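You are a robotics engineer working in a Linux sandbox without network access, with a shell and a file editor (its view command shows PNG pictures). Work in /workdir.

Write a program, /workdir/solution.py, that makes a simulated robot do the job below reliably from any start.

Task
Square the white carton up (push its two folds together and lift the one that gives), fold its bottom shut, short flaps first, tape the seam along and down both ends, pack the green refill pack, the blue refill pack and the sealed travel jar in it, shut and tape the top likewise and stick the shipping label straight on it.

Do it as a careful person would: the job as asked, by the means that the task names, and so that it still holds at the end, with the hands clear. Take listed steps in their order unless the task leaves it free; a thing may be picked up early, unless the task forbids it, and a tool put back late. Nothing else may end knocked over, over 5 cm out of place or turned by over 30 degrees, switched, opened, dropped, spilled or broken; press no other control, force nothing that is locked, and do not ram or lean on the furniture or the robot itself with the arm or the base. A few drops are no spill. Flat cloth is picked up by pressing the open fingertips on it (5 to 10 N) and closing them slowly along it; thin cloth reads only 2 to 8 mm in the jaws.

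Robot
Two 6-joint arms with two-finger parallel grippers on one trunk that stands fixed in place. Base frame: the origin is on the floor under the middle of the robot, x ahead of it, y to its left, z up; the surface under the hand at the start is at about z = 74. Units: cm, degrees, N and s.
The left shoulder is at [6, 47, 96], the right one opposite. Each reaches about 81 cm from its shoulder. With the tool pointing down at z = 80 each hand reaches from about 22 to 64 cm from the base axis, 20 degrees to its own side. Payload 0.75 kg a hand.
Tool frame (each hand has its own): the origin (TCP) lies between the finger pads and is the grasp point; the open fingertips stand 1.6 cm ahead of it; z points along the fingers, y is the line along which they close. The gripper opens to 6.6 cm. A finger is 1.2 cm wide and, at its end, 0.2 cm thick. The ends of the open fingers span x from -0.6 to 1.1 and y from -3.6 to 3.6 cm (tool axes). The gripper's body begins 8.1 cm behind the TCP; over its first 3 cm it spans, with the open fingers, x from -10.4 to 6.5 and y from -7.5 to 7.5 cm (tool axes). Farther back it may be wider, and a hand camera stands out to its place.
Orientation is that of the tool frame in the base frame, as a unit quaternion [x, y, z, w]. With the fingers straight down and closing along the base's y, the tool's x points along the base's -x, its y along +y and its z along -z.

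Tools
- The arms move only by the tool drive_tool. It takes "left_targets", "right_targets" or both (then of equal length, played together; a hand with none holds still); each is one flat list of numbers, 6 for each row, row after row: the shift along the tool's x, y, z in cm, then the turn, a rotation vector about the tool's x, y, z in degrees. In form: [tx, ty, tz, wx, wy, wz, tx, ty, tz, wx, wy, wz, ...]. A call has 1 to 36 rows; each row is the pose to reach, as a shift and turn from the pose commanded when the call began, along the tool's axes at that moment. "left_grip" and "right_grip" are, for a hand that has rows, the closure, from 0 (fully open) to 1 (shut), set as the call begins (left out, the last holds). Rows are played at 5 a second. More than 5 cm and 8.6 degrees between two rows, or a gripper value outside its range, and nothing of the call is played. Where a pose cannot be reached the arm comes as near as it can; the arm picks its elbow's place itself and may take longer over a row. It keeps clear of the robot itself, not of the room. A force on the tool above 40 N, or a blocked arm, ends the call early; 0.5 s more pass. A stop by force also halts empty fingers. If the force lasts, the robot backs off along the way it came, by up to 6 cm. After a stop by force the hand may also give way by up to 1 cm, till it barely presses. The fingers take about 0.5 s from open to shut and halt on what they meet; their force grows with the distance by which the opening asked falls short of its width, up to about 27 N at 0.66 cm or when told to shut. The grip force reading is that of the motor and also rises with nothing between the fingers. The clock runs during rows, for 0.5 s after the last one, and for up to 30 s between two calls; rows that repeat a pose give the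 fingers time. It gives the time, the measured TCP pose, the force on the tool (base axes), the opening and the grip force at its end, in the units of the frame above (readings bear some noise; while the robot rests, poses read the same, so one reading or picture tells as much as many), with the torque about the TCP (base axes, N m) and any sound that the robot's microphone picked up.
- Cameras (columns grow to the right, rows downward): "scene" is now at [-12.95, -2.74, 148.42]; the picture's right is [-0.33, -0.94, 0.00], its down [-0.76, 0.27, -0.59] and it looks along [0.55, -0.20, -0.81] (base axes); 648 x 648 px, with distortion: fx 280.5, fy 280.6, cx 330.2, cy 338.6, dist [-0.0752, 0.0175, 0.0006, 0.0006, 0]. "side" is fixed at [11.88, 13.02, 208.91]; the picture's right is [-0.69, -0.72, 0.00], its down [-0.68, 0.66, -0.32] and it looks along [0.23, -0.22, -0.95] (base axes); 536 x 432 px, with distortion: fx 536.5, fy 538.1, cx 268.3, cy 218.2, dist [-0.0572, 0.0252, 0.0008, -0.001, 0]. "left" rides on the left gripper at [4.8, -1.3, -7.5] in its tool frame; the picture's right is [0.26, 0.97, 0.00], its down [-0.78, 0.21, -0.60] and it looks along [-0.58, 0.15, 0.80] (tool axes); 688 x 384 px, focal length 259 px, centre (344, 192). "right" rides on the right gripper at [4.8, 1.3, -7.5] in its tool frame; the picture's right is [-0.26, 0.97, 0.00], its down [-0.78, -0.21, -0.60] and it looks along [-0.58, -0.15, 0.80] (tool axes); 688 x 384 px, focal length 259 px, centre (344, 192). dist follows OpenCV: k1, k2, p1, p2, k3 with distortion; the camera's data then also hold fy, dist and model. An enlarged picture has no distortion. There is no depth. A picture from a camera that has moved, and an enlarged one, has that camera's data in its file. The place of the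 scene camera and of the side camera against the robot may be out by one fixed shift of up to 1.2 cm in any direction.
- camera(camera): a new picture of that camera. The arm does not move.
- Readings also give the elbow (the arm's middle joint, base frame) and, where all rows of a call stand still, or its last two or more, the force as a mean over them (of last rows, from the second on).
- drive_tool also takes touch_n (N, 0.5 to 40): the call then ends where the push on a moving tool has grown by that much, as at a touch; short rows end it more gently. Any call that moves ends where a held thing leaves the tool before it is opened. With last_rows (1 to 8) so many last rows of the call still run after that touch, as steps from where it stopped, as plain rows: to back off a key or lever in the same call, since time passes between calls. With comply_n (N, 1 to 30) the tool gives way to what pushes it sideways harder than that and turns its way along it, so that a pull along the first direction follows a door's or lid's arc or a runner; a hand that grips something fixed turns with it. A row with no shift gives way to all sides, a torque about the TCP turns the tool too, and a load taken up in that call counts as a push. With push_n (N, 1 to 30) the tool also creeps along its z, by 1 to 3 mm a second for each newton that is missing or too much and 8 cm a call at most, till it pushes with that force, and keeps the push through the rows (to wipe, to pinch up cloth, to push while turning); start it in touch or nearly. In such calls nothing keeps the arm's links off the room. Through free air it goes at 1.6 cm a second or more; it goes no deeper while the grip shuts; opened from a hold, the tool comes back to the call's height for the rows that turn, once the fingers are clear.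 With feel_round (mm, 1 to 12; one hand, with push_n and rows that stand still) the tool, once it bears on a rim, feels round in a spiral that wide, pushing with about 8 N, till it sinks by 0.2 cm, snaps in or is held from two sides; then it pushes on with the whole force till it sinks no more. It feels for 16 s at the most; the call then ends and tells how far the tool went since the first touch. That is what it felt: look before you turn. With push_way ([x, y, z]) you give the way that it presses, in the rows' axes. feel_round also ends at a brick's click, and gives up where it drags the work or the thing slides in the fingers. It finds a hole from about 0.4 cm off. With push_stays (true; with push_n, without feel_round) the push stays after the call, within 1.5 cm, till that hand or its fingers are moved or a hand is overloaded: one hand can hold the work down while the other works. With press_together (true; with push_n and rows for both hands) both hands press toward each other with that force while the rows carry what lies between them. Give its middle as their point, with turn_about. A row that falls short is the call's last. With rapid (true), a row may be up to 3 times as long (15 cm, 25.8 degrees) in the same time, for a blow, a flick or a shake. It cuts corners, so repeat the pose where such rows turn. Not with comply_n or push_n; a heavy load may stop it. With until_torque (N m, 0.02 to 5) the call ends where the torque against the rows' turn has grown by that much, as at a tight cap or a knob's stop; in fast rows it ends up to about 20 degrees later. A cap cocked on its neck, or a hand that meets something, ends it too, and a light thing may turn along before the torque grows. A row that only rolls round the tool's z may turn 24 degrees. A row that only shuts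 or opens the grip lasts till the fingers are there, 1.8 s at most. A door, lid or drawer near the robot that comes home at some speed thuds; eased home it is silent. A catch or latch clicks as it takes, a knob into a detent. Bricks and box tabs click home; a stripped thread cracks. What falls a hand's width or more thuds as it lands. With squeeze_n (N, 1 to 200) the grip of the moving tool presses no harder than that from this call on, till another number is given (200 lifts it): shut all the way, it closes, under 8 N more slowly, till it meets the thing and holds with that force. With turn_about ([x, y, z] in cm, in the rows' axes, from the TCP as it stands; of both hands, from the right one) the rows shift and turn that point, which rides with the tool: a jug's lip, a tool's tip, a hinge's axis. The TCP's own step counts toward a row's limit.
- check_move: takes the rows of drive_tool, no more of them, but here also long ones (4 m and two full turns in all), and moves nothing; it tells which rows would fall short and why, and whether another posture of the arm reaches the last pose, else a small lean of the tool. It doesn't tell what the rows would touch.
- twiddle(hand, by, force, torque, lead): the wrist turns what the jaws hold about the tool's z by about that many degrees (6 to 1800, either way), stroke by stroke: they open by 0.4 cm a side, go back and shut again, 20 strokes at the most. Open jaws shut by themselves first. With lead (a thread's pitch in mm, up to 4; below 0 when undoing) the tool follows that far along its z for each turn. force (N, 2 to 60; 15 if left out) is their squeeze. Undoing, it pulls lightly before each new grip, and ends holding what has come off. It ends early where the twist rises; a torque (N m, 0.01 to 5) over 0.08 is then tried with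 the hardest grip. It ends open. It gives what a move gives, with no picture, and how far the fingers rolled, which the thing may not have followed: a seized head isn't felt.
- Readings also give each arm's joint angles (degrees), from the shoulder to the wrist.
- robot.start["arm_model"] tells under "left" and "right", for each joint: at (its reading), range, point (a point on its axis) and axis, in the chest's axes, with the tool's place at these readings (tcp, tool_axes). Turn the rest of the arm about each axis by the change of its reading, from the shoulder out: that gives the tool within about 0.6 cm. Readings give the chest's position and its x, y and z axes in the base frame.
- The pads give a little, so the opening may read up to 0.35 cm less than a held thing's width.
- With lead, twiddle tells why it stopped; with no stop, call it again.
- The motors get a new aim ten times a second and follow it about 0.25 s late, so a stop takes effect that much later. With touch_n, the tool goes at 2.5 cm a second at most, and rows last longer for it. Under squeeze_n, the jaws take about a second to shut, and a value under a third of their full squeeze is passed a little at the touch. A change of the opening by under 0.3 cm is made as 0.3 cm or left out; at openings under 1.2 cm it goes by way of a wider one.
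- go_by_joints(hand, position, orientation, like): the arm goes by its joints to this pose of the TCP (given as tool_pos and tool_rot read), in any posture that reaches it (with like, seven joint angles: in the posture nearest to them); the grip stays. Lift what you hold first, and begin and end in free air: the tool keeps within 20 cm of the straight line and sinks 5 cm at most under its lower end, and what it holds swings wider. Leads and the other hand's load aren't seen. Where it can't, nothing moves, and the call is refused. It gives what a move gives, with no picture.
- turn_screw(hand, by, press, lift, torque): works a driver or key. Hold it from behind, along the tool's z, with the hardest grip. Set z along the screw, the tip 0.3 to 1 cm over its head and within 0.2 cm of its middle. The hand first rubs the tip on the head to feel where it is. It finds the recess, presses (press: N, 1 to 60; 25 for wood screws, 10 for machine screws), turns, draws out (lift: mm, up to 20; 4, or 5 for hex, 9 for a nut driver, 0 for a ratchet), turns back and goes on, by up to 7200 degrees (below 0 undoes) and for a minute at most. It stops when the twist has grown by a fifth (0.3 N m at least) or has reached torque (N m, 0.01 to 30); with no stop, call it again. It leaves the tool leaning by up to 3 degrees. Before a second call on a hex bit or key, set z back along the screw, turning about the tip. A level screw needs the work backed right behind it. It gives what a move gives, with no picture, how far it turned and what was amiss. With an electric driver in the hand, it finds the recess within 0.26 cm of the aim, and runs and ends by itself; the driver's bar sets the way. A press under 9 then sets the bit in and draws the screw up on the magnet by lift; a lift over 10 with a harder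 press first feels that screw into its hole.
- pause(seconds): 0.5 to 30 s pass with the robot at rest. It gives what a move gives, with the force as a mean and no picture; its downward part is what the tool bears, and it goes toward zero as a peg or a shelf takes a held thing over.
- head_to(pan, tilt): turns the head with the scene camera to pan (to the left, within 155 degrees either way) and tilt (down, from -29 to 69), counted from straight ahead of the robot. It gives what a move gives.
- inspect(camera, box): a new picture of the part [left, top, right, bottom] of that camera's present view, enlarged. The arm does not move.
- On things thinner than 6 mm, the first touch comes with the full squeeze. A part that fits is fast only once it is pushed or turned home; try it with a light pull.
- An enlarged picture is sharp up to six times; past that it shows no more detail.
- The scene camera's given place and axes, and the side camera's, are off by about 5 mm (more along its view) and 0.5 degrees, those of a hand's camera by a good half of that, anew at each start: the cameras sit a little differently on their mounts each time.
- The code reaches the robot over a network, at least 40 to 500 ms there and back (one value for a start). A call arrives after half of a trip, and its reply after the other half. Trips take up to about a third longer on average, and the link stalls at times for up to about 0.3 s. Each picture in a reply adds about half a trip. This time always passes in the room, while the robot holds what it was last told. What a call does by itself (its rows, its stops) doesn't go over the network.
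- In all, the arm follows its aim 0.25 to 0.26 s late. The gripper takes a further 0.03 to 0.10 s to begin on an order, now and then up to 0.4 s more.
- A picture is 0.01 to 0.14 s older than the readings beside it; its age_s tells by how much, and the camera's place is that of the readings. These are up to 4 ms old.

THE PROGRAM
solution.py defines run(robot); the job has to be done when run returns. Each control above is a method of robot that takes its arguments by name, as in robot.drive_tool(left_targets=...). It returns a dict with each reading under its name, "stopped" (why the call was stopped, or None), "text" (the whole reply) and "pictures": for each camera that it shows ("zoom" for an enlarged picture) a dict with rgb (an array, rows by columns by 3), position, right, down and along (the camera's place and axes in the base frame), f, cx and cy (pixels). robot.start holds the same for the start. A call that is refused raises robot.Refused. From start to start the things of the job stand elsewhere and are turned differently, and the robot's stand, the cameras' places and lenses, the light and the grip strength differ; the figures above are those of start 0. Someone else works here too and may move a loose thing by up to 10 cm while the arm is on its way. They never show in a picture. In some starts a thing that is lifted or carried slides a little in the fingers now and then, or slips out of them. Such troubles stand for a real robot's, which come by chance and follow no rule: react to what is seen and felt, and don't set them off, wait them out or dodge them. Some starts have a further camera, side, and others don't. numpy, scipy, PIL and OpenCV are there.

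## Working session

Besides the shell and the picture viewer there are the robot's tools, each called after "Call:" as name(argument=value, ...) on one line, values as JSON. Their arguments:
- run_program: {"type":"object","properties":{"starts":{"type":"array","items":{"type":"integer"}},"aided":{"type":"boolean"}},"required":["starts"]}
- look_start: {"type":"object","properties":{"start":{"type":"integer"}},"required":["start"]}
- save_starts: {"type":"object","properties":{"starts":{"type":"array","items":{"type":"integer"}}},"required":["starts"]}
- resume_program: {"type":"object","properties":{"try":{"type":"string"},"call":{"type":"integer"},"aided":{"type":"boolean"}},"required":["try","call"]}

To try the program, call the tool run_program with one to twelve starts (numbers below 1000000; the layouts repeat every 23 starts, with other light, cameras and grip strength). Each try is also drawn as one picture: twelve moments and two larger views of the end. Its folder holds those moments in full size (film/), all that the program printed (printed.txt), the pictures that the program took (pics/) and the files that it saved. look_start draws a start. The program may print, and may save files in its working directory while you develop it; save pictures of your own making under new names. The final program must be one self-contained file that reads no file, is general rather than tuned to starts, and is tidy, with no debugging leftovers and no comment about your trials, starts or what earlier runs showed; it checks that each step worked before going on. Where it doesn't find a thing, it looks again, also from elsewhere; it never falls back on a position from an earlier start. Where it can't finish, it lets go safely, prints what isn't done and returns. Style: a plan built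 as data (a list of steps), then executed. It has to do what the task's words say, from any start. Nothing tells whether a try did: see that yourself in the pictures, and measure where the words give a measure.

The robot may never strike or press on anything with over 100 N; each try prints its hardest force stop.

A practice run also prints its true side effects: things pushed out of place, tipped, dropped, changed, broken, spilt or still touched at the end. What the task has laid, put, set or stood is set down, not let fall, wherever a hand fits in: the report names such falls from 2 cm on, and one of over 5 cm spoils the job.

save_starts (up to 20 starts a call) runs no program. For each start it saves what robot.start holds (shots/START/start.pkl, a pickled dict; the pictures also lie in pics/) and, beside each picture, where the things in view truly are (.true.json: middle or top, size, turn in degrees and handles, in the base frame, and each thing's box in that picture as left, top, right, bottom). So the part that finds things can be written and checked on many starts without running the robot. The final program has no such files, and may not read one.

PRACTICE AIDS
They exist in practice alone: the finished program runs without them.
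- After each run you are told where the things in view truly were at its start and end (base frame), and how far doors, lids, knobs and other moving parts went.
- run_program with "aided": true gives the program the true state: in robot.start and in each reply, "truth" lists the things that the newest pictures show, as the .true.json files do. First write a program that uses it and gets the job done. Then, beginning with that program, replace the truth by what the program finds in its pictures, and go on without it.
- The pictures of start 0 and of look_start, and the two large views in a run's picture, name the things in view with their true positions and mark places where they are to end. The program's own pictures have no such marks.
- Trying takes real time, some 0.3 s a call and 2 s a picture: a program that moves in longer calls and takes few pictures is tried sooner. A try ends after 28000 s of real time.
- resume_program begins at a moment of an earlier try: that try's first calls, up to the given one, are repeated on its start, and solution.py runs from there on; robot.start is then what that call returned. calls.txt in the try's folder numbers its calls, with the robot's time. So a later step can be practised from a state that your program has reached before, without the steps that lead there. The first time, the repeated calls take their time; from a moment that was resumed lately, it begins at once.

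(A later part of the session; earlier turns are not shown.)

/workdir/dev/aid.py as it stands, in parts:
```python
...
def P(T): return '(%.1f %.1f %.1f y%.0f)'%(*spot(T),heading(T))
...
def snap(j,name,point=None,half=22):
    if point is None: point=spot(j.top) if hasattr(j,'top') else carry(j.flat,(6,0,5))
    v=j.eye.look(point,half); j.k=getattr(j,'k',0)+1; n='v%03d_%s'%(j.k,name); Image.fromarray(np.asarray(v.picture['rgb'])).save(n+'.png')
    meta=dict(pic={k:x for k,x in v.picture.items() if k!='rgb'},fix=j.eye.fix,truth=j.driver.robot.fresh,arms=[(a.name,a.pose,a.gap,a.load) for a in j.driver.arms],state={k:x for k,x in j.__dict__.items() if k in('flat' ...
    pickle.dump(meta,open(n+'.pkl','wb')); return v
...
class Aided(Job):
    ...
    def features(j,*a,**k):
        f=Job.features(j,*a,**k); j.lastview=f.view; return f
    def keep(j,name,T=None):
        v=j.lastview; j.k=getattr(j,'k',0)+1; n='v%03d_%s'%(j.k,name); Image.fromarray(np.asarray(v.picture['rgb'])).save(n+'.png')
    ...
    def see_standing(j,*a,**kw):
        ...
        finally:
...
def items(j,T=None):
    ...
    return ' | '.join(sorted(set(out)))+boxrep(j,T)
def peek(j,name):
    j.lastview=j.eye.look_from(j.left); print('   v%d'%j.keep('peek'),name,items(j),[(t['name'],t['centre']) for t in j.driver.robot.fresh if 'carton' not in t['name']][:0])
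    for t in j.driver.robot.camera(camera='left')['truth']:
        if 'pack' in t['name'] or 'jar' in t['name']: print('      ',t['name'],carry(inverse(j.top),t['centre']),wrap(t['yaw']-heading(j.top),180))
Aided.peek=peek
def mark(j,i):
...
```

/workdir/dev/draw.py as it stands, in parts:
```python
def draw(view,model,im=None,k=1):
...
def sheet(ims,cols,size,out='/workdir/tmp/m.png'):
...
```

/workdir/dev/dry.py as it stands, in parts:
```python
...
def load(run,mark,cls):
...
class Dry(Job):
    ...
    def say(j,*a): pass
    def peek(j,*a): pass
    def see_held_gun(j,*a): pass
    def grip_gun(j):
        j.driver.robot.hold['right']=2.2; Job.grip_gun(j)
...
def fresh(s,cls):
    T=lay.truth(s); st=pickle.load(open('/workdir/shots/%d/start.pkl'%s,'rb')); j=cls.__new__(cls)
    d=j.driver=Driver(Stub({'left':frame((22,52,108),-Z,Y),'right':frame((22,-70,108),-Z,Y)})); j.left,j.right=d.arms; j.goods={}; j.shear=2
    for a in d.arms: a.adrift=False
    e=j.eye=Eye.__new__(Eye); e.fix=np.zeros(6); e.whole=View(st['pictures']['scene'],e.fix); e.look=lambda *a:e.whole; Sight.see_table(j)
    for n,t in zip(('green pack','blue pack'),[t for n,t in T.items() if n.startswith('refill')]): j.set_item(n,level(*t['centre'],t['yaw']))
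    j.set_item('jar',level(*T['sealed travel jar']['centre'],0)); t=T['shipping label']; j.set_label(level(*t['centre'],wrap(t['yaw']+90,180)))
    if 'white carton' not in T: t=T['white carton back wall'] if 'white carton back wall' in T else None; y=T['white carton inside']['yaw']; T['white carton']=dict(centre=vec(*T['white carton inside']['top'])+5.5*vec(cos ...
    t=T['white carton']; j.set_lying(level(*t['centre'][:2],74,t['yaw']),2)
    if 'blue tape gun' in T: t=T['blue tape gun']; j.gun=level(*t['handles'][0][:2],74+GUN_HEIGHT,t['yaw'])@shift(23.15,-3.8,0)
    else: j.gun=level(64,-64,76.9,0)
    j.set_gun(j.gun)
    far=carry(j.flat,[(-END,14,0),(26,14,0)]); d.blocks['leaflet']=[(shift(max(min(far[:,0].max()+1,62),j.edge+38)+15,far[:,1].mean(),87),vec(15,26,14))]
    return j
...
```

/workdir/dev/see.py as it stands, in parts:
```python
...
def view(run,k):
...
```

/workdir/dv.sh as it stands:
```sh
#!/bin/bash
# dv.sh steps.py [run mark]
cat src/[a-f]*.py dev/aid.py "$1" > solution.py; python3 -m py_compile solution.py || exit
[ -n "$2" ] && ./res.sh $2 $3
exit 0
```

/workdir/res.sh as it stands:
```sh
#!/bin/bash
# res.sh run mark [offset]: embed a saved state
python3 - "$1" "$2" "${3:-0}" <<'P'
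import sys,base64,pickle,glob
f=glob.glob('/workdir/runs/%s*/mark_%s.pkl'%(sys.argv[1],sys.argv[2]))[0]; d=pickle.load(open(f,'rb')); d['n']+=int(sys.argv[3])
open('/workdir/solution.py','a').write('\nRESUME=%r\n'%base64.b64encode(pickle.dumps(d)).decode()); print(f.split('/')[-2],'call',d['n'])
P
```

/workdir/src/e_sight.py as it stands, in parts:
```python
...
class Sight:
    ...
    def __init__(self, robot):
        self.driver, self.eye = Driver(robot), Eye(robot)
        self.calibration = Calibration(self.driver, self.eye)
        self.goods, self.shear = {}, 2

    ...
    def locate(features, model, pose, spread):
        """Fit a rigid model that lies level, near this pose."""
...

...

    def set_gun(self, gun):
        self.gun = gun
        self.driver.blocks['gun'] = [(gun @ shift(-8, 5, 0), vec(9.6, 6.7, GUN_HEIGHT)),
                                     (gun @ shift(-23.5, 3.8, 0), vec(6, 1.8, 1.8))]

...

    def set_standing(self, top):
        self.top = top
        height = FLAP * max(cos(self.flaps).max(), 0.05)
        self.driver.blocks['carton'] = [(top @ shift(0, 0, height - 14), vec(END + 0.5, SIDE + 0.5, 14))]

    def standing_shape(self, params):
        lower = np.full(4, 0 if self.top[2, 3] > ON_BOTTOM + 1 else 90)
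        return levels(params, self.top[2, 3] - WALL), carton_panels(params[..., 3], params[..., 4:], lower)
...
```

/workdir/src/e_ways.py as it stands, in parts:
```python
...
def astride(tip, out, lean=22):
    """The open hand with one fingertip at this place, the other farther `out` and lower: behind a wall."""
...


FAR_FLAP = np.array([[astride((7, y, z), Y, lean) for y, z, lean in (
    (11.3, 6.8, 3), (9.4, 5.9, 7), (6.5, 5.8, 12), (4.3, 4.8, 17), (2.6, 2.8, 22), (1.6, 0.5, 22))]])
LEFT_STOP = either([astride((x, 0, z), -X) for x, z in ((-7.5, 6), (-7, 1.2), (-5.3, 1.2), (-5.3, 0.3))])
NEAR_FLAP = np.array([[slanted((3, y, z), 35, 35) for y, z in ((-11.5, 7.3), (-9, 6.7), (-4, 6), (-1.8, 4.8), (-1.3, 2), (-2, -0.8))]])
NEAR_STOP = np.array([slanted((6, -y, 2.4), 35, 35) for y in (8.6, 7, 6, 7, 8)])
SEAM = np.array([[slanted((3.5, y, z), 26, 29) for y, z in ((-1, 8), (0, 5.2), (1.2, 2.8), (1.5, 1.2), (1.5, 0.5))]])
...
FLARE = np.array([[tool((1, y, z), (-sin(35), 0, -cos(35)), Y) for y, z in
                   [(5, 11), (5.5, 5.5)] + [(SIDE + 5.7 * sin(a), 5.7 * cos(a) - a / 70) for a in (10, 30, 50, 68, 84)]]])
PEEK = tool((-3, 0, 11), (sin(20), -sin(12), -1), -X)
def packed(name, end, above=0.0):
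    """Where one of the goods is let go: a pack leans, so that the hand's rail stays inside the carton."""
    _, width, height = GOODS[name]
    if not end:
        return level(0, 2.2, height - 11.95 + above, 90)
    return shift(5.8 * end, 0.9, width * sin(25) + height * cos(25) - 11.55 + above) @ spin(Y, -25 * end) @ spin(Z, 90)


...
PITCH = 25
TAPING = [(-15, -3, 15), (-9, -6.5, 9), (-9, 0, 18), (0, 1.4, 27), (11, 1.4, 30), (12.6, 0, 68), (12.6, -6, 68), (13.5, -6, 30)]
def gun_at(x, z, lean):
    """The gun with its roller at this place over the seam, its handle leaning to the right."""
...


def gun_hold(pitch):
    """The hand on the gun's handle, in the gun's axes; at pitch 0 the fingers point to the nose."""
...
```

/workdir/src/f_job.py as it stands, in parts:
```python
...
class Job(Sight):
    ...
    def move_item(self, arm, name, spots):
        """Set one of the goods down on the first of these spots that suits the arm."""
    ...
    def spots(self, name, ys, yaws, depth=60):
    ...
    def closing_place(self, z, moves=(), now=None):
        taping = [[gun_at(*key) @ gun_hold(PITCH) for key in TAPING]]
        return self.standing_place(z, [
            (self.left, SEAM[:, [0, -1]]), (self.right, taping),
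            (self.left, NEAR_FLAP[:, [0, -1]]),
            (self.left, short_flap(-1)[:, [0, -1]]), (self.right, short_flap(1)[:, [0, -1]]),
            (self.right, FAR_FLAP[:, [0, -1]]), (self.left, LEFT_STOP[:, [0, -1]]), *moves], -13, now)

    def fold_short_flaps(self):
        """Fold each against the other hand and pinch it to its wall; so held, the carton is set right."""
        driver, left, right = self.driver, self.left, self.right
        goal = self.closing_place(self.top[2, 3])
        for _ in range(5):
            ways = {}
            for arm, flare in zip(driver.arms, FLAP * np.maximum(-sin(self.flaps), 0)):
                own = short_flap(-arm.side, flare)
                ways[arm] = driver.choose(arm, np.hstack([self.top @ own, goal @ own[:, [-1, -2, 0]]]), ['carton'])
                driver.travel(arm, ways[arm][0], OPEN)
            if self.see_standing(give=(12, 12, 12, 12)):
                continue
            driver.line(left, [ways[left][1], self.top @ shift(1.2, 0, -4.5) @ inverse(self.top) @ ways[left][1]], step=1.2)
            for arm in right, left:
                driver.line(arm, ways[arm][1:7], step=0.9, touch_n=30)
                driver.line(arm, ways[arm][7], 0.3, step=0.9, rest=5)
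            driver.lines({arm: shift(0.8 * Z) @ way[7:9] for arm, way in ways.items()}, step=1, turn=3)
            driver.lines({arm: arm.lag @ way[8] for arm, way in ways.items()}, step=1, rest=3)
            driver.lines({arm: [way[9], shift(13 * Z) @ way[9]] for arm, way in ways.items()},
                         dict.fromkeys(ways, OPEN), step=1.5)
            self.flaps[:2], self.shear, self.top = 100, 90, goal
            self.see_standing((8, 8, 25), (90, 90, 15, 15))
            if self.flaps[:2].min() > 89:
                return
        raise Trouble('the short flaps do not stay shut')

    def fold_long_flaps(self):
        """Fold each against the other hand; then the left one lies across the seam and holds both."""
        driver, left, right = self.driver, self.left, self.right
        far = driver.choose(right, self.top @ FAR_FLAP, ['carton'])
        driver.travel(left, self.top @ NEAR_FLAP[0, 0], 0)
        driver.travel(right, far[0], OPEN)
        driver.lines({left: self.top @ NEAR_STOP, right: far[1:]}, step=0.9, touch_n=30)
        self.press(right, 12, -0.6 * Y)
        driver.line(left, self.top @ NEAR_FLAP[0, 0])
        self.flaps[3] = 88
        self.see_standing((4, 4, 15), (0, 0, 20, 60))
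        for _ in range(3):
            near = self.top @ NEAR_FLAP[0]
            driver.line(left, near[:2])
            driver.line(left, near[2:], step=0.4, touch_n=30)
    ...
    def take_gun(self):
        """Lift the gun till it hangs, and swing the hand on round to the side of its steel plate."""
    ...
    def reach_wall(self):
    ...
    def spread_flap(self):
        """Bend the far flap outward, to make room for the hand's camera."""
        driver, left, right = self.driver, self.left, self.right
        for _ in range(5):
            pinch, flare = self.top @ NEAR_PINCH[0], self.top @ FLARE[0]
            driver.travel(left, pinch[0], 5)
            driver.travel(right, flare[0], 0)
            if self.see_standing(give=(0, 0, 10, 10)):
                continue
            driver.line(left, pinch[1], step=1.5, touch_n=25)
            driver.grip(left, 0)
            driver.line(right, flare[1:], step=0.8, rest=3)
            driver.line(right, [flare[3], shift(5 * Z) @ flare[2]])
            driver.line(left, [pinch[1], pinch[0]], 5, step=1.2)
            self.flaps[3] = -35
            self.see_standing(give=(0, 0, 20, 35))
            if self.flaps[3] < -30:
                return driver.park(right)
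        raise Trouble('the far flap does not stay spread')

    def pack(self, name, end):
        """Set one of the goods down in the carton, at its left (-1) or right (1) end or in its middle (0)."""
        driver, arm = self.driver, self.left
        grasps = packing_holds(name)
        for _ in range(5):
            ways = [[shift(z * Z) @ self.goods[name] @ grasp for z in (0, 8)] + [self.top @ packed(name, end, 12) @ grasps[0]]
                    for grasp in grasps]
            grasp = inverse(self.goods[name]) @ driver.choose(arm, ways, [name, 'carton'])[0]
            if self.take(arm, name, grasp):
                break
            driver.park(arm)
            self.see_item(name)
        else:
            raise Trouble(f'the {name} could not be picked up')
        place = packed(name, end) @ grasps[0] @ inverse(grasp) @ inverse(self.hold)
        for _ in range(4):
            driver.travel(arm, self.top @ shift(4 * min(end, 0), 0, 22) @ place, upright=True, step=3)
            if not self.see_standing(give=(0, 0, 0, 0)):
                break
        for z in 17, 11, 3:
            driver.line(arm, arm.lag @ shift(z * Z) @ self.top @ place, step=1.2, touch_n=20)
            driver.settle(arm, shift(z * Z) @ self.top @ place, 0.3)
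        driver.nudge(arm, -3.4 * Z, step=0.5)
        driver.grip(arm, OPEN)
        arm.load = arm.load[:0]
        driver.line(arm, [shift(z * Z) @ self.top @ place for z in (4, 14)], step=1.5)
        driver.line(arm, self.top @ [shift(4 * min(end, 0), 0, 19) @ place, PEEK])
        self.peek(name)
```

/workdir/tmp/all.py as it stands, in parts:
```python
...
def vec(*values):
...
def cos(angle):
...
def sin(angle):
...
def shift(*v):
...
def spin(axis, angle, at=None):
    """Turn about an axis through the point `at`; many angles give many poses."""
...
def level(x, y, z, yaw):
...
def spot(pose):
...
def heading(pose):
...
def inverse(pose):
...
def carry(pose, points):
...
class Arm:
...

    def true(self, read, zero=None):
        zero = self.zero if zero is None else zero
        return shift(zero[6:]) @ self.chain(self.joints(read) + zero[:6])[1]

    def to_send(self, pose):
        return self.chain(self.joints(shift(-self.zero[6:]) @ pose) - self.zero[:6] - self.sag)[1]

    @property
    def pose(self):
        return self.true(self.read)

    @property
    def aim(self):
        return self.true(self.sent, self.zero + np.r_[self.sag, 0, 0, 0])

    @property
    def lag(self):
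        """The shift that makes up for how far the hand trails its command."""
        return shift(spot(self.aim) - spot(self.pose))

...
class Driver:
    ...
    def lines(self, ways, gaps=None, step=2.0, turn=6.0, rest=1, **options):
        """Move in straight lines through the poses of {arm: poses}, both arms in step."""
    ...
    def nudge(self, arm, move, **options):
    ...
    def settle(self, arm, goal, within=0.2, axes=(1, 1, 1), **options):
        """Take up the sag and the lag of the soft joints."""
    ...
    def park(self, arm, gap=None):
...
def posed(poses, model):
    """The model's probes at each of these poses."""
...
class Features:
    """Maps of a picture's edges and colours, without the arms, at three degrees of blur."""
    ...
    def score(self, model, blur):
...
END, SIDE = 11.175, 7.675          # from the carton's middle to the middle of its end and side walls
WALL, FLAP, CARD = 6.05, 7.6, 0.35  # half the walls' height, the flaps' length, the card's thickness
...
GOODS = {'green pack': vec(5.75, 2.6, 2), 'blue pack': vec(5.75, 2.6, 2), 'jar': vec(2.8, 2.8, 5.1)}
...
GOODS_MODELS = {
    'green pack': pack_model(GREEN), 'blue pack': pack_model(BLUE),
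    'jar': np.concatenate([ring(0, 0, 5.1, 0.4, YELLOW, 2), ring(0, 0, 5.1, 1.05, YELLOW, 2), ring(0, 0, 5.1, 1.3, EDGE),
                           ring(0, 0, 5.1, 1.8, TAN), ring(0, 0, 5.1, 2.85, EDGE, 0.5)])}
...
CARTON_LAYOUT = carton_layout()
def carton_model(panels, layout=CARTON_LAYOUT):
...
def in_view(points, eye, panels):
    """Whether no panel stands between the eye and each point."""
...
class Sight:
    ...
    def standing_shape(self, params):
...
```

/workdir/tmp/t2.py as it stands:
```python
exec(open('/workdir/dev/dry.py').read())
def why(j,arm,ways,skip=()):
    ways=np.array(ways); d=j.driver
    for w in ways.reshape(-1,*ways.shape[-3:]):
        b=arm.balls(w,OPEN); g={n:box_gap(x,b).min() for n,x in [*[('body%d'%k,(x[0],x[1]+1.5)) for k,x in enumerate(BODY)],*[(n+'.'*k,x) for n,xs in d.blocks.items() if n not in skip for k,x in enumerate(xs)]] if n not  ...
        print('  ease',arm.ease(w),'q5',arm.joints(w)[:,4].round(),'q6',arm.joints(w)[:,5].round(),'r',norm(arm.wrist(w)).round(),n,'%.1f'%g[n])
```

Call:
resume_program(try="runs/121_start12", call=459, aided=true)

```text
start 12: the program ran to its end; ended at 1023 s after 68 calls; force stops 0; side effects: none; picture: runs/122_start12/film.png
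truly, at the start (base frame, cm): white carton middle [40.0, -12.5, 74.2], turned -90.0 degrees; refill pack middle [26.2, 9.2, 76.0], turned 78.0 degrees; white carton inside top [34.5, -12.5, 81.8], turned -90.0 degrees; refill pack middle [37.0, 10.0, 76.0], turned -93.0 degrees; sealed travel jar middle [27.2, 27.3, 79.1], turned 106.0 degrees; shipping label middle [50.0, 14.0, 81.5], turned -90.0 degrees; white carton left bottom flap middle [30.5, -9.0, 74.8], turned to 0.0 degrees (shut 90.0, open 0.0); white carton left wall middle [40.0, -9.0, 74.8], turned to 2.0 degrees (shut 90.0, open 0.0); white carton front bottom flap middle [30.1, -12.5, 74.2], turned to 0.0 degrees (shut 90.0, open 0.0); white carton left top flap middle [49.5, -9.0, 74.8], turned to 0.0 degrees (shut 90.0, open 0.0); white carton front top flap middle [49.9, -12.5, 74.2], turned to 0.0 degrees (shut 90.0, open 0.0); white carton back bottom flap middle [30.1, -27.5, 75.1], turned to 0.0 degrees (shut 90.0, open 0.0); white carton back wall middle [40.0, -27.5, 75.1], turned to 178.0 degrees (shut 90.0, open 0.0); white carton back top flap middle [49.9, -27.5, 75.1], turned to 0.0 degrees (shut 90.0, open 0.0); label feeder middle [52.6, 14.0, 77.7], turned -90.0 degrees
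truly, at the end (base frame, cm): white carton middle [41.5, 2.1, 80.2], turned -90.0 degrees; refill pack middle [34.5, 8.6, 76.7], turned -4.0 degrees; white carton inside top [33.8, 2.1, 74.8], turned -90.0 degrees; refill pack middle [34.7, -4.0, 76.7], turned -177.0 degrees; sealed travel jar middle [35.9, 2.2, 79.5], turned 105.0 degrees; shipping label middle [50.0, 14.0, 81.5], turned -90.0 degrees; white carton left top flap middle [33.8, 13.2, 89.7], turned to 0.9 degrees (shut 90.0, open 0.0); white carton back top flap middle [26.1, 2.1, 90.1], turned to 0.1 degrees (shut 90.0, open 0.0); white carton front top flap middle [44.5, 2.1, 88.6], turned to -52.8 degrees (shut 90.0, open 0.0); white carton right top flap middle [33.8, -9.1, 89.7], turned to -0.0 degrees (shut 90.0, open 0.0); white carton left wall middle [33.8, 13.3, 80.2], turned to 89.8 degrees (shut 90.0, open 0.0); white carton back wall middle [26.1, 2.1, 80.2], turned to 90.2 degrees (shut 90.0, open 0.0); white carton right wall middle [33.8, -9.1, 80.2], turned to 89.8 degrees (shut 90.0, open 0.0); white carton left bottom flap middle [33.8, 9.5, 74.6], turned to 90.0 degrees (shut 90.0, open 0.0); white carton front bottom flap middle [37.7, 2.1, 74.2], turned to 90.3 degrees (shut 90.0, open 0.0); white carton back bottom flap middle [29.9, 2.1, 74.2], turned to 90.3 degrees (shut 90.0, open 0.0)
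truly, parts that move: white carton left bottom flap turns from 90 (shut) to 0 (open) degrees: 0 at the start, 0 to 106.2 on the way, 90 at the end; white carton left wall turns from 90 (shut) to 0 (open) degrees: 2 at the start, 2 to 89.8 on the way, 89.8 at the end; white carton front bottom flap turns from 90 (shut) to 0 (open) degrees: 0 at the start, 0 to 91.3 on the way, 90.3 at the end; white carton left top flap turns from 90 (shut) to 0 (open) degrees: 0 at the start, 0 to 1 on the way, 0.9 at the end; white carton front top flap turns from 90 (shut) to 0 (open) degrees: 0 at the start, -96.4 to 0.5 on the way, -52.8 at the end; white carton back bottom flap turns from 90 (shut) to 0 (open) degrees: 0 at the start, 0 to 91.3 on the way, 90.3 at the end; white carton back wall turns from 90 (shut) to 0 (open) degrees: 178 at the start, 90.2 to 178 on the way, 90.2 at the end; white carton back top flap turns from 90 (shut) to 0 (open) degrees: 0 at the start, -0.4 to 1.3 on the way, 0.1 at the end
hand [ 1.4 -0.1  4. ]
  [475] tip [-25.3  26.7  -4.8] err [-0.1  0.   0.1] F [ 1.3 -0.5  4.8] w 5.16 jar [-25.3  26.4  -7.2] t 0 in hand [ 1.3 -0.   3.8]
  [478] tip [-25.4  26.1  -2.9] err [-0.2 -0.5 -2. ] F [ 2.1 -1.6 -7.1] w 5.16 jar [-25.4  25.8  -5.3] t 2 in hand [ 1.3 -0.1  3.9]
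  [481] tip [ 0.   2.2 17.7] err [ 0.1 -0.3  0.2] F [-0.1 -1.7  4.4] w 5.16 jar [-0.1  1.8 15.2] t 0 in hand [1.4 0.1 3.9]
   v51 top (33.5 2.2 86.3 y-90) sh 90 [  3.  -1.  -1. -46.] q 0.47 true (33.8 2.1 y-90) z 86.2 tilt 0 sh 90 btf=0 ftf=-52 ltf=0 rtf=0
  [487] tip [ 0.2  2.4 13.3] err [ 0.  0. -0.] F [-5.2  9.8 -6.3] w 5.16 jar [-0.   2.1 10.8] t 2 in hand [1.4 0.1 3.9]
  [490] tip [ 0.1  2.4 12.2] err [ 0.2 -0.  -0.4] F [  8.  -14.5   3.7] w 5.16 jar [-0.1  2.   9.7] t 3 in hand [1.4 0.1 3.9]
  [493] tip [ 0.1  2.4 12.2] err [ 0.3 -0.1 -0.7] F [ 3.4 -8.7 -1.4] w 5.16 jar [-0.1  2.   9.7] t 3 in hand [1.4 0.1 3.9]
  [496] tip [-0.3  2.5 12.2] err [ 0.1 -0.1 -1.1] F [ 0.2 -2.9 -5.5] w 5.16 jar [-0.5  2.1  9.8] t 3 in hand [1.3 0.1 3.8]
  [499] tip [-0.1  2.5  7. ] err [ 0.1  0.  -0.6] F [  8.5 -15.3   0.6] w 5.16 jar [-0.3  2.2  4.5] t 1 in hand [1.4 0.2 3.9]
  [502] tip [-0.   2.5  6.9] err [ 0.1  0.1 -0.2] F [  5.7 -12.7   1. ] w 5.16 jar [-0.1  2.2  4.4] t 1 in hand [1.4 0.1 3.9]
  [505] tip [-0.   2.6  6.7] err [ 0.1  0.2 -0.1] F [  4.9 -11.    1.7] w 5.16 jar [-0.2  2.2  4.2] t 1 in hand [1.4 0.2 3.9]
  [508] tip [ 0.2  2.5 -0.4] err [0.2 0.2 0.9] F [ 0.5 -0.8  3.3] w 5.16 jar [-0.   2.3 -2.9] t 1 in hand [1.3 0.2 3.9]
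  [511] tip [-0.   2.5 -1.5] err [0.2 0.2 0.9] F [ 0.6 -1.8  2.9] w 5.16 jar [-0.1  2.2 -4. ] t 1 in hand [1.3 0.1 3.9]
  [514] tip [ 0.1  2.7 -4.3] err [0.4 0.4 1.5] F [-0.9  2.3  9. ] w 5.16 jar [-0.   2.4 -6.8] t 0 in hand [1.4 0.2 3.9]
  [517] tip [-0.   2.5 -4.9] err [0.2 0.3 0.8] F [-2.2  2.2  3.4] w 6.55 jar [-0.   2.4 -6.8] t 0 in hand [1.  0.  3.3]
  [520] tip [-0.1  2.5  8.6] err [-0.1  0.1 -1. ] F [ 1.6 -2.1 -5.8] w 6.55 jar [-0.   2.4 -6.8] t 0 in hand [ 5.  -0.4 16.2]
  [523] tip [-3.   0.2 10.6] err [ 0.   0.2 -0.4] F [ 11.4 -12.6   1.1] w 6.55 jar [-0.   2.4 -6.8] t 0 in hand [-5.3  2.2 18.3]
   v52 jar [ 6.2  1.2 -9.6] y-87 t0 | [-0.   2.4 -6.8] y15 t0 | [-6.4  1.  -9.6] y86 t0 || box [ 0.1  0.3 -0. ] y0 t0 btf=0 ftf=-52 []
       refill pack [-6.4  1.  -9.6] 86.02666893268068
       refill pack [ 6.2  1.2 -9.6] -86.97333106731932
       sealed travel jar [-0.   2.4 -6.8] 15.02666893268065
#19 pack done: call 527 t=1020 cpu 4 margin 2.5
```

```bash
cd /workdir; cat dev/see.py dev/draw.py; cat src/d_fit.py
```

```text
exec(open('/workdir/dev/dry.py').read())
from PIL import Image
def view(run,k):
    f=glob.glob('/workdir/runs/%s*/v%03d*.pkl'%(run,k))[0]; m=pickle.load(open(f,'rb')); v=View(dict(m['pic'],rgb=np.array(Image.open(f[:-3]+'png'))),m['fix']); v.meta=m; v.state=m['state']
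    v.balls=[]
    for n,p,g,l in m['arms']: a=Arm(n); a.gap=g; a.load=l; v.balls.append(a.balls(p))
    v.balls=np.concatenate(v.balls); return v
def draw(view,model,im=None,k=1):
    im=np.array(view.picture['rgb']) if im is None else im
    for p,m in zip(view.pixel(model[:,:3]),model):
        if m[6]==EDGE: cv2.circle(im,np.int32(p*k*8).tolist(),10,(255,0,0),-1,shift=3)
        elif m[7]>0: cv2.circle(im,np.int32(p*k*8).tolist(),8,(0,255,255),-1,shift=3)
    return im
def sheet(ims,cols,size,out='/workdir/tmp/m.png'):
    ims=[cv2.resize(i,(size,size*i.shape[0]//i.shape[1]),interpolation=cv2.INTER_AREA) for i in ims]; ims+=[ims[0]*0]*(-len(ims)%cols)
    cv2.imwrite(out,np.vstack([np.hstack(ims[i:i+cols]) for i in range(0,len(ims),cols)])[...,::-1])
# ---------------------------------------------------------------- fitting models to a picture
# A model is an array of probes (x, y, z, tangent x, y, z, kind, weight). Each says what should show at
# its place: an edge along the tangent, or a colour.

EDGE, BUSY, GREEN, BLUE, YELLOW, TAN, DARK, LIGHT, MASKED = 0, *range(8, 16)
BLURS = (1.0, 0.35, 0.11)


def probes(points, kind, weight=1.0, tangents=0.0):
    rows = np.zeros(np.shape(points)[:-1] + (8,))
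    rows[..., :3], rows[..., 3:6], rows[..., 6], rows[..., 7] = points, tangents, kind, weight
    return rows


def stroke(a, b, count, weight=1.0):
    a, b = np.asarray(a, float)[..., None, :], np.asarray(b, float)[..., None, :]
    return probes(a + (b - a) * ((np.arange(count) + 0.5) / count)[:, None], EDGE, weight, unit(b - a))


def outline(points, weight=1.0):
    points = np.asarray(points, float)
    return np.concatenate([stroke(a, b, 1 + int(norm(b - a) / 0.8), weight)
                           for a, b in zip(points, np.roll(points, -1, 0))])


def ring(x, y, z, radius, kind, weight=1.0, arc=(0, 360)):
    angles = np.linspace(*arc, 4 + int(radius * abs(arc[1] - arc[0]) / 50), endpoint=False)
    spokes = np.stack([cos(angles), sin(angles), 0 * angles], -1)
    return probes(vec(x, y, z) + radius * spokes, kind, weight, np.cross(Z, spokes))


def patch(xs, ys, z, kind, weight=1.0):
    return probes(np.array(list(product(xs, ys, [z])), float), kind, weight)


def rectangle(x, y, z):
    return [(x, y, z), (-x, y, z), (-x, -y, z), (x, -y, z)]


def posed(poses, model):
    """The model's probes at each of these poses."""
    moved = carry(poses, model[..., :3])
    return np.concatenate([moved, model[..., 3:6] @ np.swapaxes(poses[..., :3, :3], -1, -2),
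                           np.broadcast_to(model[..., 6:], moved.shape[:-1] + (2,))], -1)


def levels(params, z):
    """Level poses at height z from rows that begin with x, y and yaw."""
    poses = spin(Z, params[..., 2])
    poses[..., :2, 3], poses[..., 2, 3] = params[..., :2], z
    return poses


class Features:
    """Maps of a picture's edges and colours, without the arms, at three degrees of blur."""

    def __init__(self, view, point, balls, white):
        self.view, scale = view, view.scale(point)
        rgb = cv2.GaussianBlur(view.rgb, (0, 0), 1.0)
        hue, colour, value = cv2.split(cv2.cvtColor(np.float32(rgb / white), cv2.COLOR_RGB2HSV))
        arms = np.zeros(value.shape, np.uint8)
        for ball in balls[(balls[:, :3] - view.eye) @ view.axes[:, 2] > balls[:, 3] + 1]:
            cv2.circle(arms, np.int32(view.pixel(ball[:3])).tolist(), int((ball[3] + 1.2) * view.scale(ball[:3])), 1, -1)
        arms = cv2.dilate(arms & (value < 0.55) & (colour < 0.35), np.ones((7, 7), np.uint8))

        def tinted(low, high, least):
            return (hue > low) & (hue < high) & (colour > least) & (value > 0.15)

        edges = self.edges(rgb) * (1 - arms)
        colours = np.float32([tinted(80, 165, 0.3), tinted(190, 240, 0.33), tinted(38, 62, 0.45), tinted(8, 38, 0.38),
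                              value < 0.6, (value > 0.85) & (colour < 0.2)]) * (1 - arms)
        self.maps = []
        for blur in BLURS:
            sigma = max(blur * scale, 1.0)
            maps = [self.blurred(edge, sigma) * sigma * 2.5 for edge in (*edges, edges.max(0))]
            maps += [self.blurred(layer, sigma * 0.6) for layer in (*colours, np.float32(arms))]
            maps = np.uint8(np.clip(maps, 0, 1) * 255)
            maps[:, [0, -1]] = maps[:, :, [0, -1]] = 0
            maps[MASKED, [0, -1]] = maps[MASKED, :, [0, -1]] = 255
            self.maps.append(maps)

    @staticmethod
    def blurred(image, sigma):
        if sigma < 3:
            return cv2.GaussianBlur(image, (0, 0), sigma)
        small = cv2.resize(image, None, fx=1 / 3, fy=1 / 3, interpolation=cv2.INTER_AREA)
        return cv2.resize(cv2.GaussianBlur(small, (0, 0), sigma / 3), image.shape[::-1])

    @staticmethod
    def edges(rgb):
        """Thin edges, sorted into eight directions."""
        mix = np.float32([[0.33, 0.34, 0.33], [0.25, 0, -0.25], [-0.15, 0.3, -0.15]])
        logs = np.log(rgb + 25) @ mix.T
        across, down = cv2.Sobel(logs, -1, 1, 0) / 8, cv2.Sobel(logs, -1, 0, 1) / 8
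        strongest = np.hypot(across, down).argmax(2)[..., None]
        across, down = (np.take_along_axis(slope, strongest, 2)[..., 0] for slope in (across, down))
        strength = np.hypot(across, down) + 1e-9
        rows, columns = np.indices(strength.shape, np.float32)
        crest = np.all([strength >= cv2.remap(strength, columns + k * across / strength, rows + k * down / strength,
                                              cv2.INTER_LINEAR) for k in (-1, 1)], 0)
        weight = crest * np.clip((strength / np.median(strength) - 2) / 3, 0, 1)
        angle = atan(across, -down)
        return np.float32([weight * np.maximum(cos(2 * (angle - 22.5 * k)), 0) ** 3 for k in range(8)])

    def values(self, model, blur=2, kind=None):
        pixels = self.view.pixel(model[..., :3])
        if kind is None:
            way = self.view.pixel(model[..., :3] + 0.2 * model[..., 3:6]) - pixels
            kind = np.where(model[..., 6] == EDGE, np.rint(atan(way[..., 1], way[..., 0]) / 22.5) % 8, model[..., 6])
        maps = self.maps[blur]
        pixels = np.clip(np.rint(pixels), 0, vec(*maps.shape[:0:-1]) - 1).astype(int)
        return maps[np.asarray(kind, int), pixels[..., 1], pixels[..., 0]] / 255

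    def score(self, model, blur):
        return (self.values(model, blur) * model[..., 7]).sum(-1)

    def quality(self, model):
        """The share of the model that the picture bears out, of all that the arms leave in view."""
        weight = np.maximum(model[:, 7], 0)
        return self.score(model, 2) / max(weight @ (1 - self.values(model, 2, MASKED)), 0.4 * weight.sum())

    def fit(self, model, start, spread, steps):
        """The parameters, within start +- spread, at which model(parameters) fits best.

        `steps` are the changes that move the model by about 1 cm; the first three are searched together.
        """
        rng = np.random.default_rng(0)
        start, spread, steps = (np.asarray(v, float) for v in (start, spread, steps))

        def ranked(cloud, blur):
            cloud = np.clip(cloud, start - spread, start + spread)
            scores = np.concatenate([self.score(model(part), blur) for part in np.array_split(cloud, 1 + len(cloud) // 800)])
            return cloud[np.argsort(-scores)]

        def refined(best, stages):
            for blur, width in stages:
                if width > 0.3:
                    for k in range(3, len(start)):
                        scan = np.linspace(-1, 1, 3 + int(8 * spread[k] / steps[k])) * spread[k] + start[k] - best[k]
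                        best = ranked(best + np.outer(scan, np.eye(len(start))[k]), blur)[0]
                jumps = rng.normal(size=(120, len(start))) * (rng.random((120, len(start))) < max(0.5, 2.5 / len(start)))
                best = ranked(best + jumps * steps * width * (np.arange(120) > 0)[:, None], blur)[0]
            return best

        count = int(np.clip(np.prod(1 + 1.5 * spread[:3] / steps[:3]), 100, 30000))
        cloud = start + spread * rng.uniform(-1, 1, (count, len(start))) * (np.arange(len(start)) < 3)
        cloud, seeds = ranked(cloud, 0), [start]
        while len(seeds) < 7 and len(cloud):
            seeds.append(cloud[0])
            cloud = cloud[norm((cloud - cloud[0]) / steps) > 2.5]
        rough = [refined(seed, ((0, 0.6), (1, 0.5), (1, 0.25), (2, 0.15))) for seed in seeds]
        return refined(ranked(np.array(rough), 2)[0], ((1, 0.31), (2, 0.15), (2, 0.08), (2, 0.05)))
```

```bash
cd /workdir; cat > tmp/t4.py <<'EOF'
exec(open('/workdir/dev/see.py').read())
j=load('121',19,Dry); ims=[]
for k in 53,40,37+0:
    try: v=view('121' if k!=37 else '120',k)
    except Exception as e: print(e); continue
    top=v.state['top']; f=Features(v,spot(top),v.balls,j.white); out=[]
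    for a in range(-70,31,5):
        pose,panels=j.standing_shape(vec(*spot(top)[:2],heading(top),90,0,0,0,a)); m=carton_model(panels); sh=in_view(m[:,:3],carry(inverse(pose),v.eye),panels); own=CARTON_LAYOUT[:,0]==10
        M=posed(pose,m); out.append('%d:%.1f/%.1f'%(a,f.score(M[own&sh],2),f.score(M[own&sh],1)))
        if a==-45: ims.append(draw(v,M[sh])); ims.append(np.dstack([f.maps[2][8]]*3))
    print(k,*out)
sheet(ims[:4],4,400)
EOF
python3 tmp/t4.py
```

```text
53 -70:5.1/13.6 -65:6.2/18.2 -60:9.9/21.2 -55:15.9/21.6 -50:15.8/21.6 -45:14.3/21.4 -40:14.8/21.2 -35:16.1/21.3 -30:11.7/21.1 -25:5.4/19.5 -20:5.1/14.9 -15:5.3/12.4 -10:4.8/11.9 -5:4.5/12.1 0:4.6/12.8 5:5.3/13.5 10:7.0/13.9 15:6.2/13.9 20:5.9/13.2 25:5.5/10.0 30:3.5/5.6
40 -70:0.9/5.2 -65:1.2/5.6 -60:2.4/5.9 -55:2.3/5.9 -50:2.0/5.8 -45:2.4/5.8 -40:2.8/5.8 -35:3.3/6.0 -30:3.5/6.0 -25:2.9/6.0 -20:2.5/5.6 -15:2.4/5.5 -10:2.4/5.5 -5:1.7/5.7 0:1.9/6.1 5:2.4/6.4 10:2.0/6.5 15:1.8/6.5 20:2.1/6.4 25:2.6/6.1 30:0.8/3.1
37 -70:5.9/9.3 -65:7.7/9.8 -60:5.9/10.3 -55:4.9/10.6 -50:3.9/10.9 -45:4.0/11.5 -40:4.1/11.3 -35:5.0/11.3 -30:6.3/11.5 -25:8.7/11.7 -20:7.4/12.1 -15:7.4/11.8 -10:7.2/12.1 -5:8.2/15.5 0:12.6/21.4 5:9.7/19.9 10:10.9/13.2 15:8.6/12.1 20:8.0/11.7 25:7.5/9.7 30:4.7/7.0
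```

View /workdir/tmp/m.png

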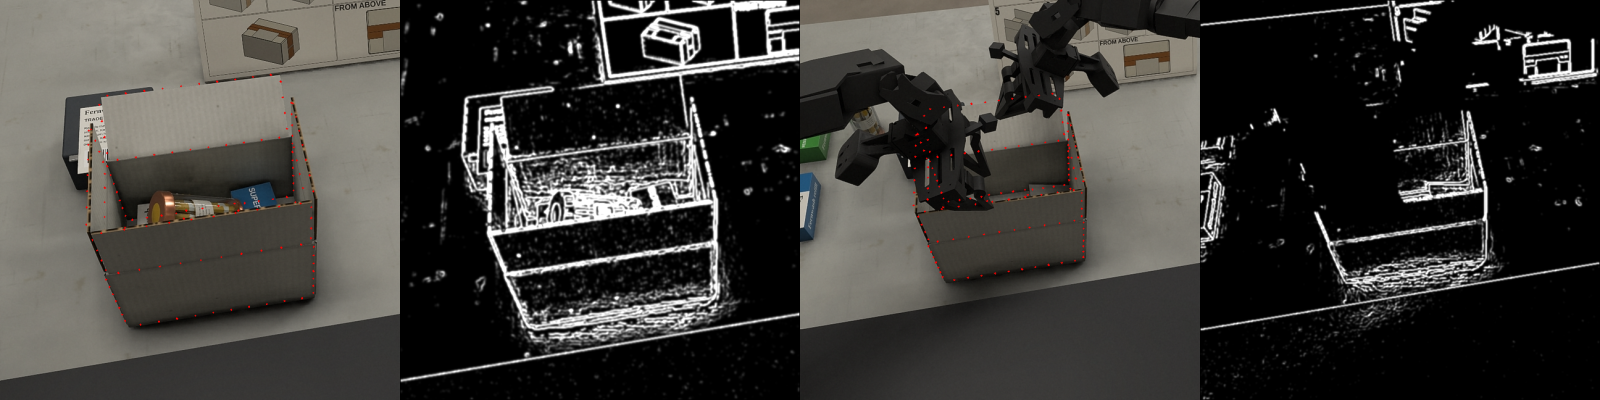

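```bash
cd /workdir; python3 - <<'EOF'
p='src/e_ways.py'; s=open(p).read()
a=s.index("FAR_FLAP = "); b=s.index("LEFT_STOP = ")
s=s[:a]+'''def far_flap(spread):
    """The way that folds the far flap, from upright or from spread outward."""
    keys = [(15.2, 2.6, 12), (13.8, 2.8, 12), (12, 4.7, 10)] if spread else [(11.3, 6.8, 3)]
    keys += [(9.4, 5.9, 7), (6.5, 5.8, 12), (4.3, 4.8, 17), (2.6, 2.8, 22), (1.6, 0.5, 22)]
    return np.array([[astride((7, y, z), Y, lean) for y, z, lean in keys]])


'''+s[b:]
s=s.replace("(10, 30, 50, 68, 84)","(10, 30, 50, 66, 82)").replace("shift(5.8 * end, 0.9, width * sin(25) + height * cos(25) - 11.55 + above) @ spin(Y, -25 * end)","shift(6.6 * end, 0.9, width * sin(27) + height * cos(27) - 11.55 + above) @ spin(Y, -27 * end)")
open(p,'w').write(s)
p='src/e_sight.py'; s=open(p).read()
s=s.replace("""vec(END + 0.5, SIDE + 0.5, 14))]
""","""vec(END + 0.5, SIDE + 0.5, 14))]
        if self.spread:
            self.driver.blocks['carton'].append((top @ shift(0, SIDE, 0) @ spin(X, -45) @ shift(0, 0, FLAP / 2), vec(END, 1, FLAP / 2)))
""")
s=s.replace("""    def set_standing(self, top):""","""    @property
    def spread(self):
        return self.flaps[3] < -15

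    def set_standing(self, top):""")
s=s.replace('''    def set_gun(self, gun):''','''    def see_packed(self, name, place):
        """Where one of the goods is in the carton, in its axes, as the left hand sees it; None if it isn't there."""
        old = self.top @ place
        new, self.quality = self.locate(self.features(spot(old), hand=self.driver.left), GOODS_MODELS[name], old,
                                        (3, 3, 0 if name == 'jar' else 25))
        return inverse(self.top) @ new if self.quality > 0.42 else None

    def set_gun(self, gun):''')
open(p,'w').write(s)
p='src/f_job.py'; s=open(p).read()
s=s.replace("(self.right, FAR_FLAP[:, [0, -1]])","(self.right, far_flap(self.spread)[:, [0, -1]])").replace("self.top @ FAR_FLAP, ['carton'])","self.top @ far_flap(self.spread), ['carton'])")
s=s.replace("""        driver.lines({left: self.top @ NEAR_STOP, right: far[1:]}, step=0.9, touch_n=30)""","""        stop = self.top @ NEAR_STOP[np.r_[[0] * (len(far) - 6), 0:5]]
        driver.lines({left: stop, right: far[1:]}, step=0.9, touch_n=30)""")
s=s.replace("""            self.flaps[3] = -35
            self.see_standing(give=(0, 0, 20, 35))
            if self.flaps[3] < -30:
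                return driver.park(right)
""","""            self.flaps[3] = -30
            self.set_standing(self.top)
            for arm in right, left:
                driver.park(arm)
            self.see_standing(give=(0, 0, 20, 35))
            if self.spread:
                return
""")
s=s.replace("if self.see_standing(give=(0, 0, 10, 10)):","if self.see_standing(give=(0, 0, 0, 0)):")
s=s.replace("if self.see_standing(give=(12, 12, 12, 12)):","if self.see_standing(give=(12, 12, 0, 0)):").replace("self.see_standing((8, 8, 25), (90, 90, 15, 15))","self.see_standing((8, 8, 25), (90, 90, 15, 0))")
s=s.replace("""            driver.settle(arm, shift(z * Z) @ self.top @ place, 0.3)
""","""            driver.settle(arm, shift(z * Z) @ self.top @ place, 0.25, X + Y)
""").replace("for z in 17, 11, 3:","for z in 17, 6, 2:").replace("driver.nudge(arm, -3.4 * Z, step=0.5)","driver.nudge(arm, -2.6 * Z, step=0.5)")
s=s.replace("        self.peek(name)\n","        print(self.see_packed(name, level(7 * end, 1.5, GOODS[name][2] - 11.6, heading(packed(name, end) @ grasps[0] @ inverse(grasp)))))\n        self.peek(name)\n")
s=s.replace("print(self.see_packed(name, level(7 * end, 1.5, GOODS[name][2] - 11.6, heading(packed(name, end) @ grasps[0] @ inverse(grasp)))))","self.found = self.see_packed(name, level(7 * end, 1.5, GOODS[name][2] - 11.6, heading(place @ self.hold)))")
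open(p,'w').write(s)
p='dev/aid.py'; s=open(p).read()
a=s.index("def peek"); b=s.index("Aided.peek")
s=s[:a]+"def peek(j,name): print('   v%d'%j.keep('peek'),name,'q %.2f'%j.quality,j.found is not None and P(j.found),'true',items(j))\n"+s[b:]
open(p,'w').write(s)
p='dev/dry.py'; s=open(p).read()
s=s.replace("    def peek(j,*a): pass\n","    def peek(j,*a): pass\n    def see_packed(j,name,place): return place\n").replace("j.goods={}; j.shear=2","j.goods={}; j.shear=2; j.flaps=np.zeros(4)")
open(p,'w').write(s)
EOF
sed -i 's/self.goods, self.shear = {}, 2/self.goods, self.shear, self.flaps = {}, 2, np.zeros(4)/' src/e_sight.py
cat > tmp/t3.py <<'EOF'
exec(open('/workdir/tmp/t2.py').read())
j=load('122',19,Dry)
j.driver.park(j.left); j.fold_short_flaps(); print(P(j.top),j.margin)
for arm,w in (j.left,SEAM),(j.left,NEAR_FLAP),(j.right,far_flap(1)),(j.left,LEFT_STOP),(j.right,[[gun_at(*key) @ gun_hold(PITCH) for key in TAPING]]): why(j,arm,j.top@w,['carton'])
j.fold_long_flaps(); j.take_gun(); j.reach_wall()
print(j.driver.robot.t)
EOF
python3 tmp/t3.py
```

```text
(35.0 -13.0 86.3 y-100) 2.141179154801082
  ease [4.9 4.9 4.6 4.5 4.5] q5 [39. 37. 35. 35. 34.] q6 [97. 93. 91. 88. 87.] r [54. 54. 54. 54. 54.] body0 3.1
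  ease [6.9 6.4 5.5 5.1 4.6 4.3] q5 [36. 34. 30. 28. 26. 25.] q6 [ 96.  99. 106. 108. 103.  94.] r [49. 50. 52. 52. 52. 52.] body0 1.6
  ease [2.2 3.3 4.7 7.  8.  8.9 9.6 9.9] q5 [93. 90. 88. 84. 85. 86. 85. 81.] q6 [124. 125. 126. 129. 129. 128. 127. 127.] r [57. 56. 54. 52. 51. 50. 49. 48.] leaflet 2.9
  ease [4.  4.8 3.6 3.8] q5 [67. 60. 62. 61.] q6 [-37. -35. -37. -37.] r [55. 54. 55. 55.] feeder 10.3
  ease [4.5 5.3 4.1 4.3] q5 [66. 59. 61. 60.] q6 [143. 145. 143. 143.] r [55. 54. 55. 55.] feeder 10.6
  ease [ 2.9  5.8  8.  11.5 11.6  6.2  5.3  8.6] q5 [76. 74. 69. 54. 54. 83. 76. 42.] q6 [ 78.  78.  77.  68.  40. -55. -74.  27.] r [56. 53. 51. 40. 34. 20. 18. 27.] body2 2.3
126.49999999999999
```

```bash
cd /workdir; cat > dev/s1.py <<'EOF'
CLOSE=[('fold_short_flaps',),('fold_long_flaps',),('take_gun',),('reach_wall',),('tape_left_wall',),('tape_top',),('tape_right_wall',),('put_gun_back',)]
STEPS=[('survey',),('clear_goods',),('drag_flat',),('square_up',),('stand_up',),*CLOSE,('fixjar',),('turn_over',),('spread_flap',),('pack','green pack',-1),('pack','blue pack',1),('pack','jar',0),*CLOSE[:2],('show',)]
LOUD=('fold_long_flaps',)
def show(j):
    snap(j,'box')
def fixjar(j):
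    j.move_item(j.left,'jar',j.spots('jar',(27.5,),(0,))); j.driver.park(j.left)
EOF
./dv.sh dev/s1.py 120 15
```

```text
120_start12 call 364
```

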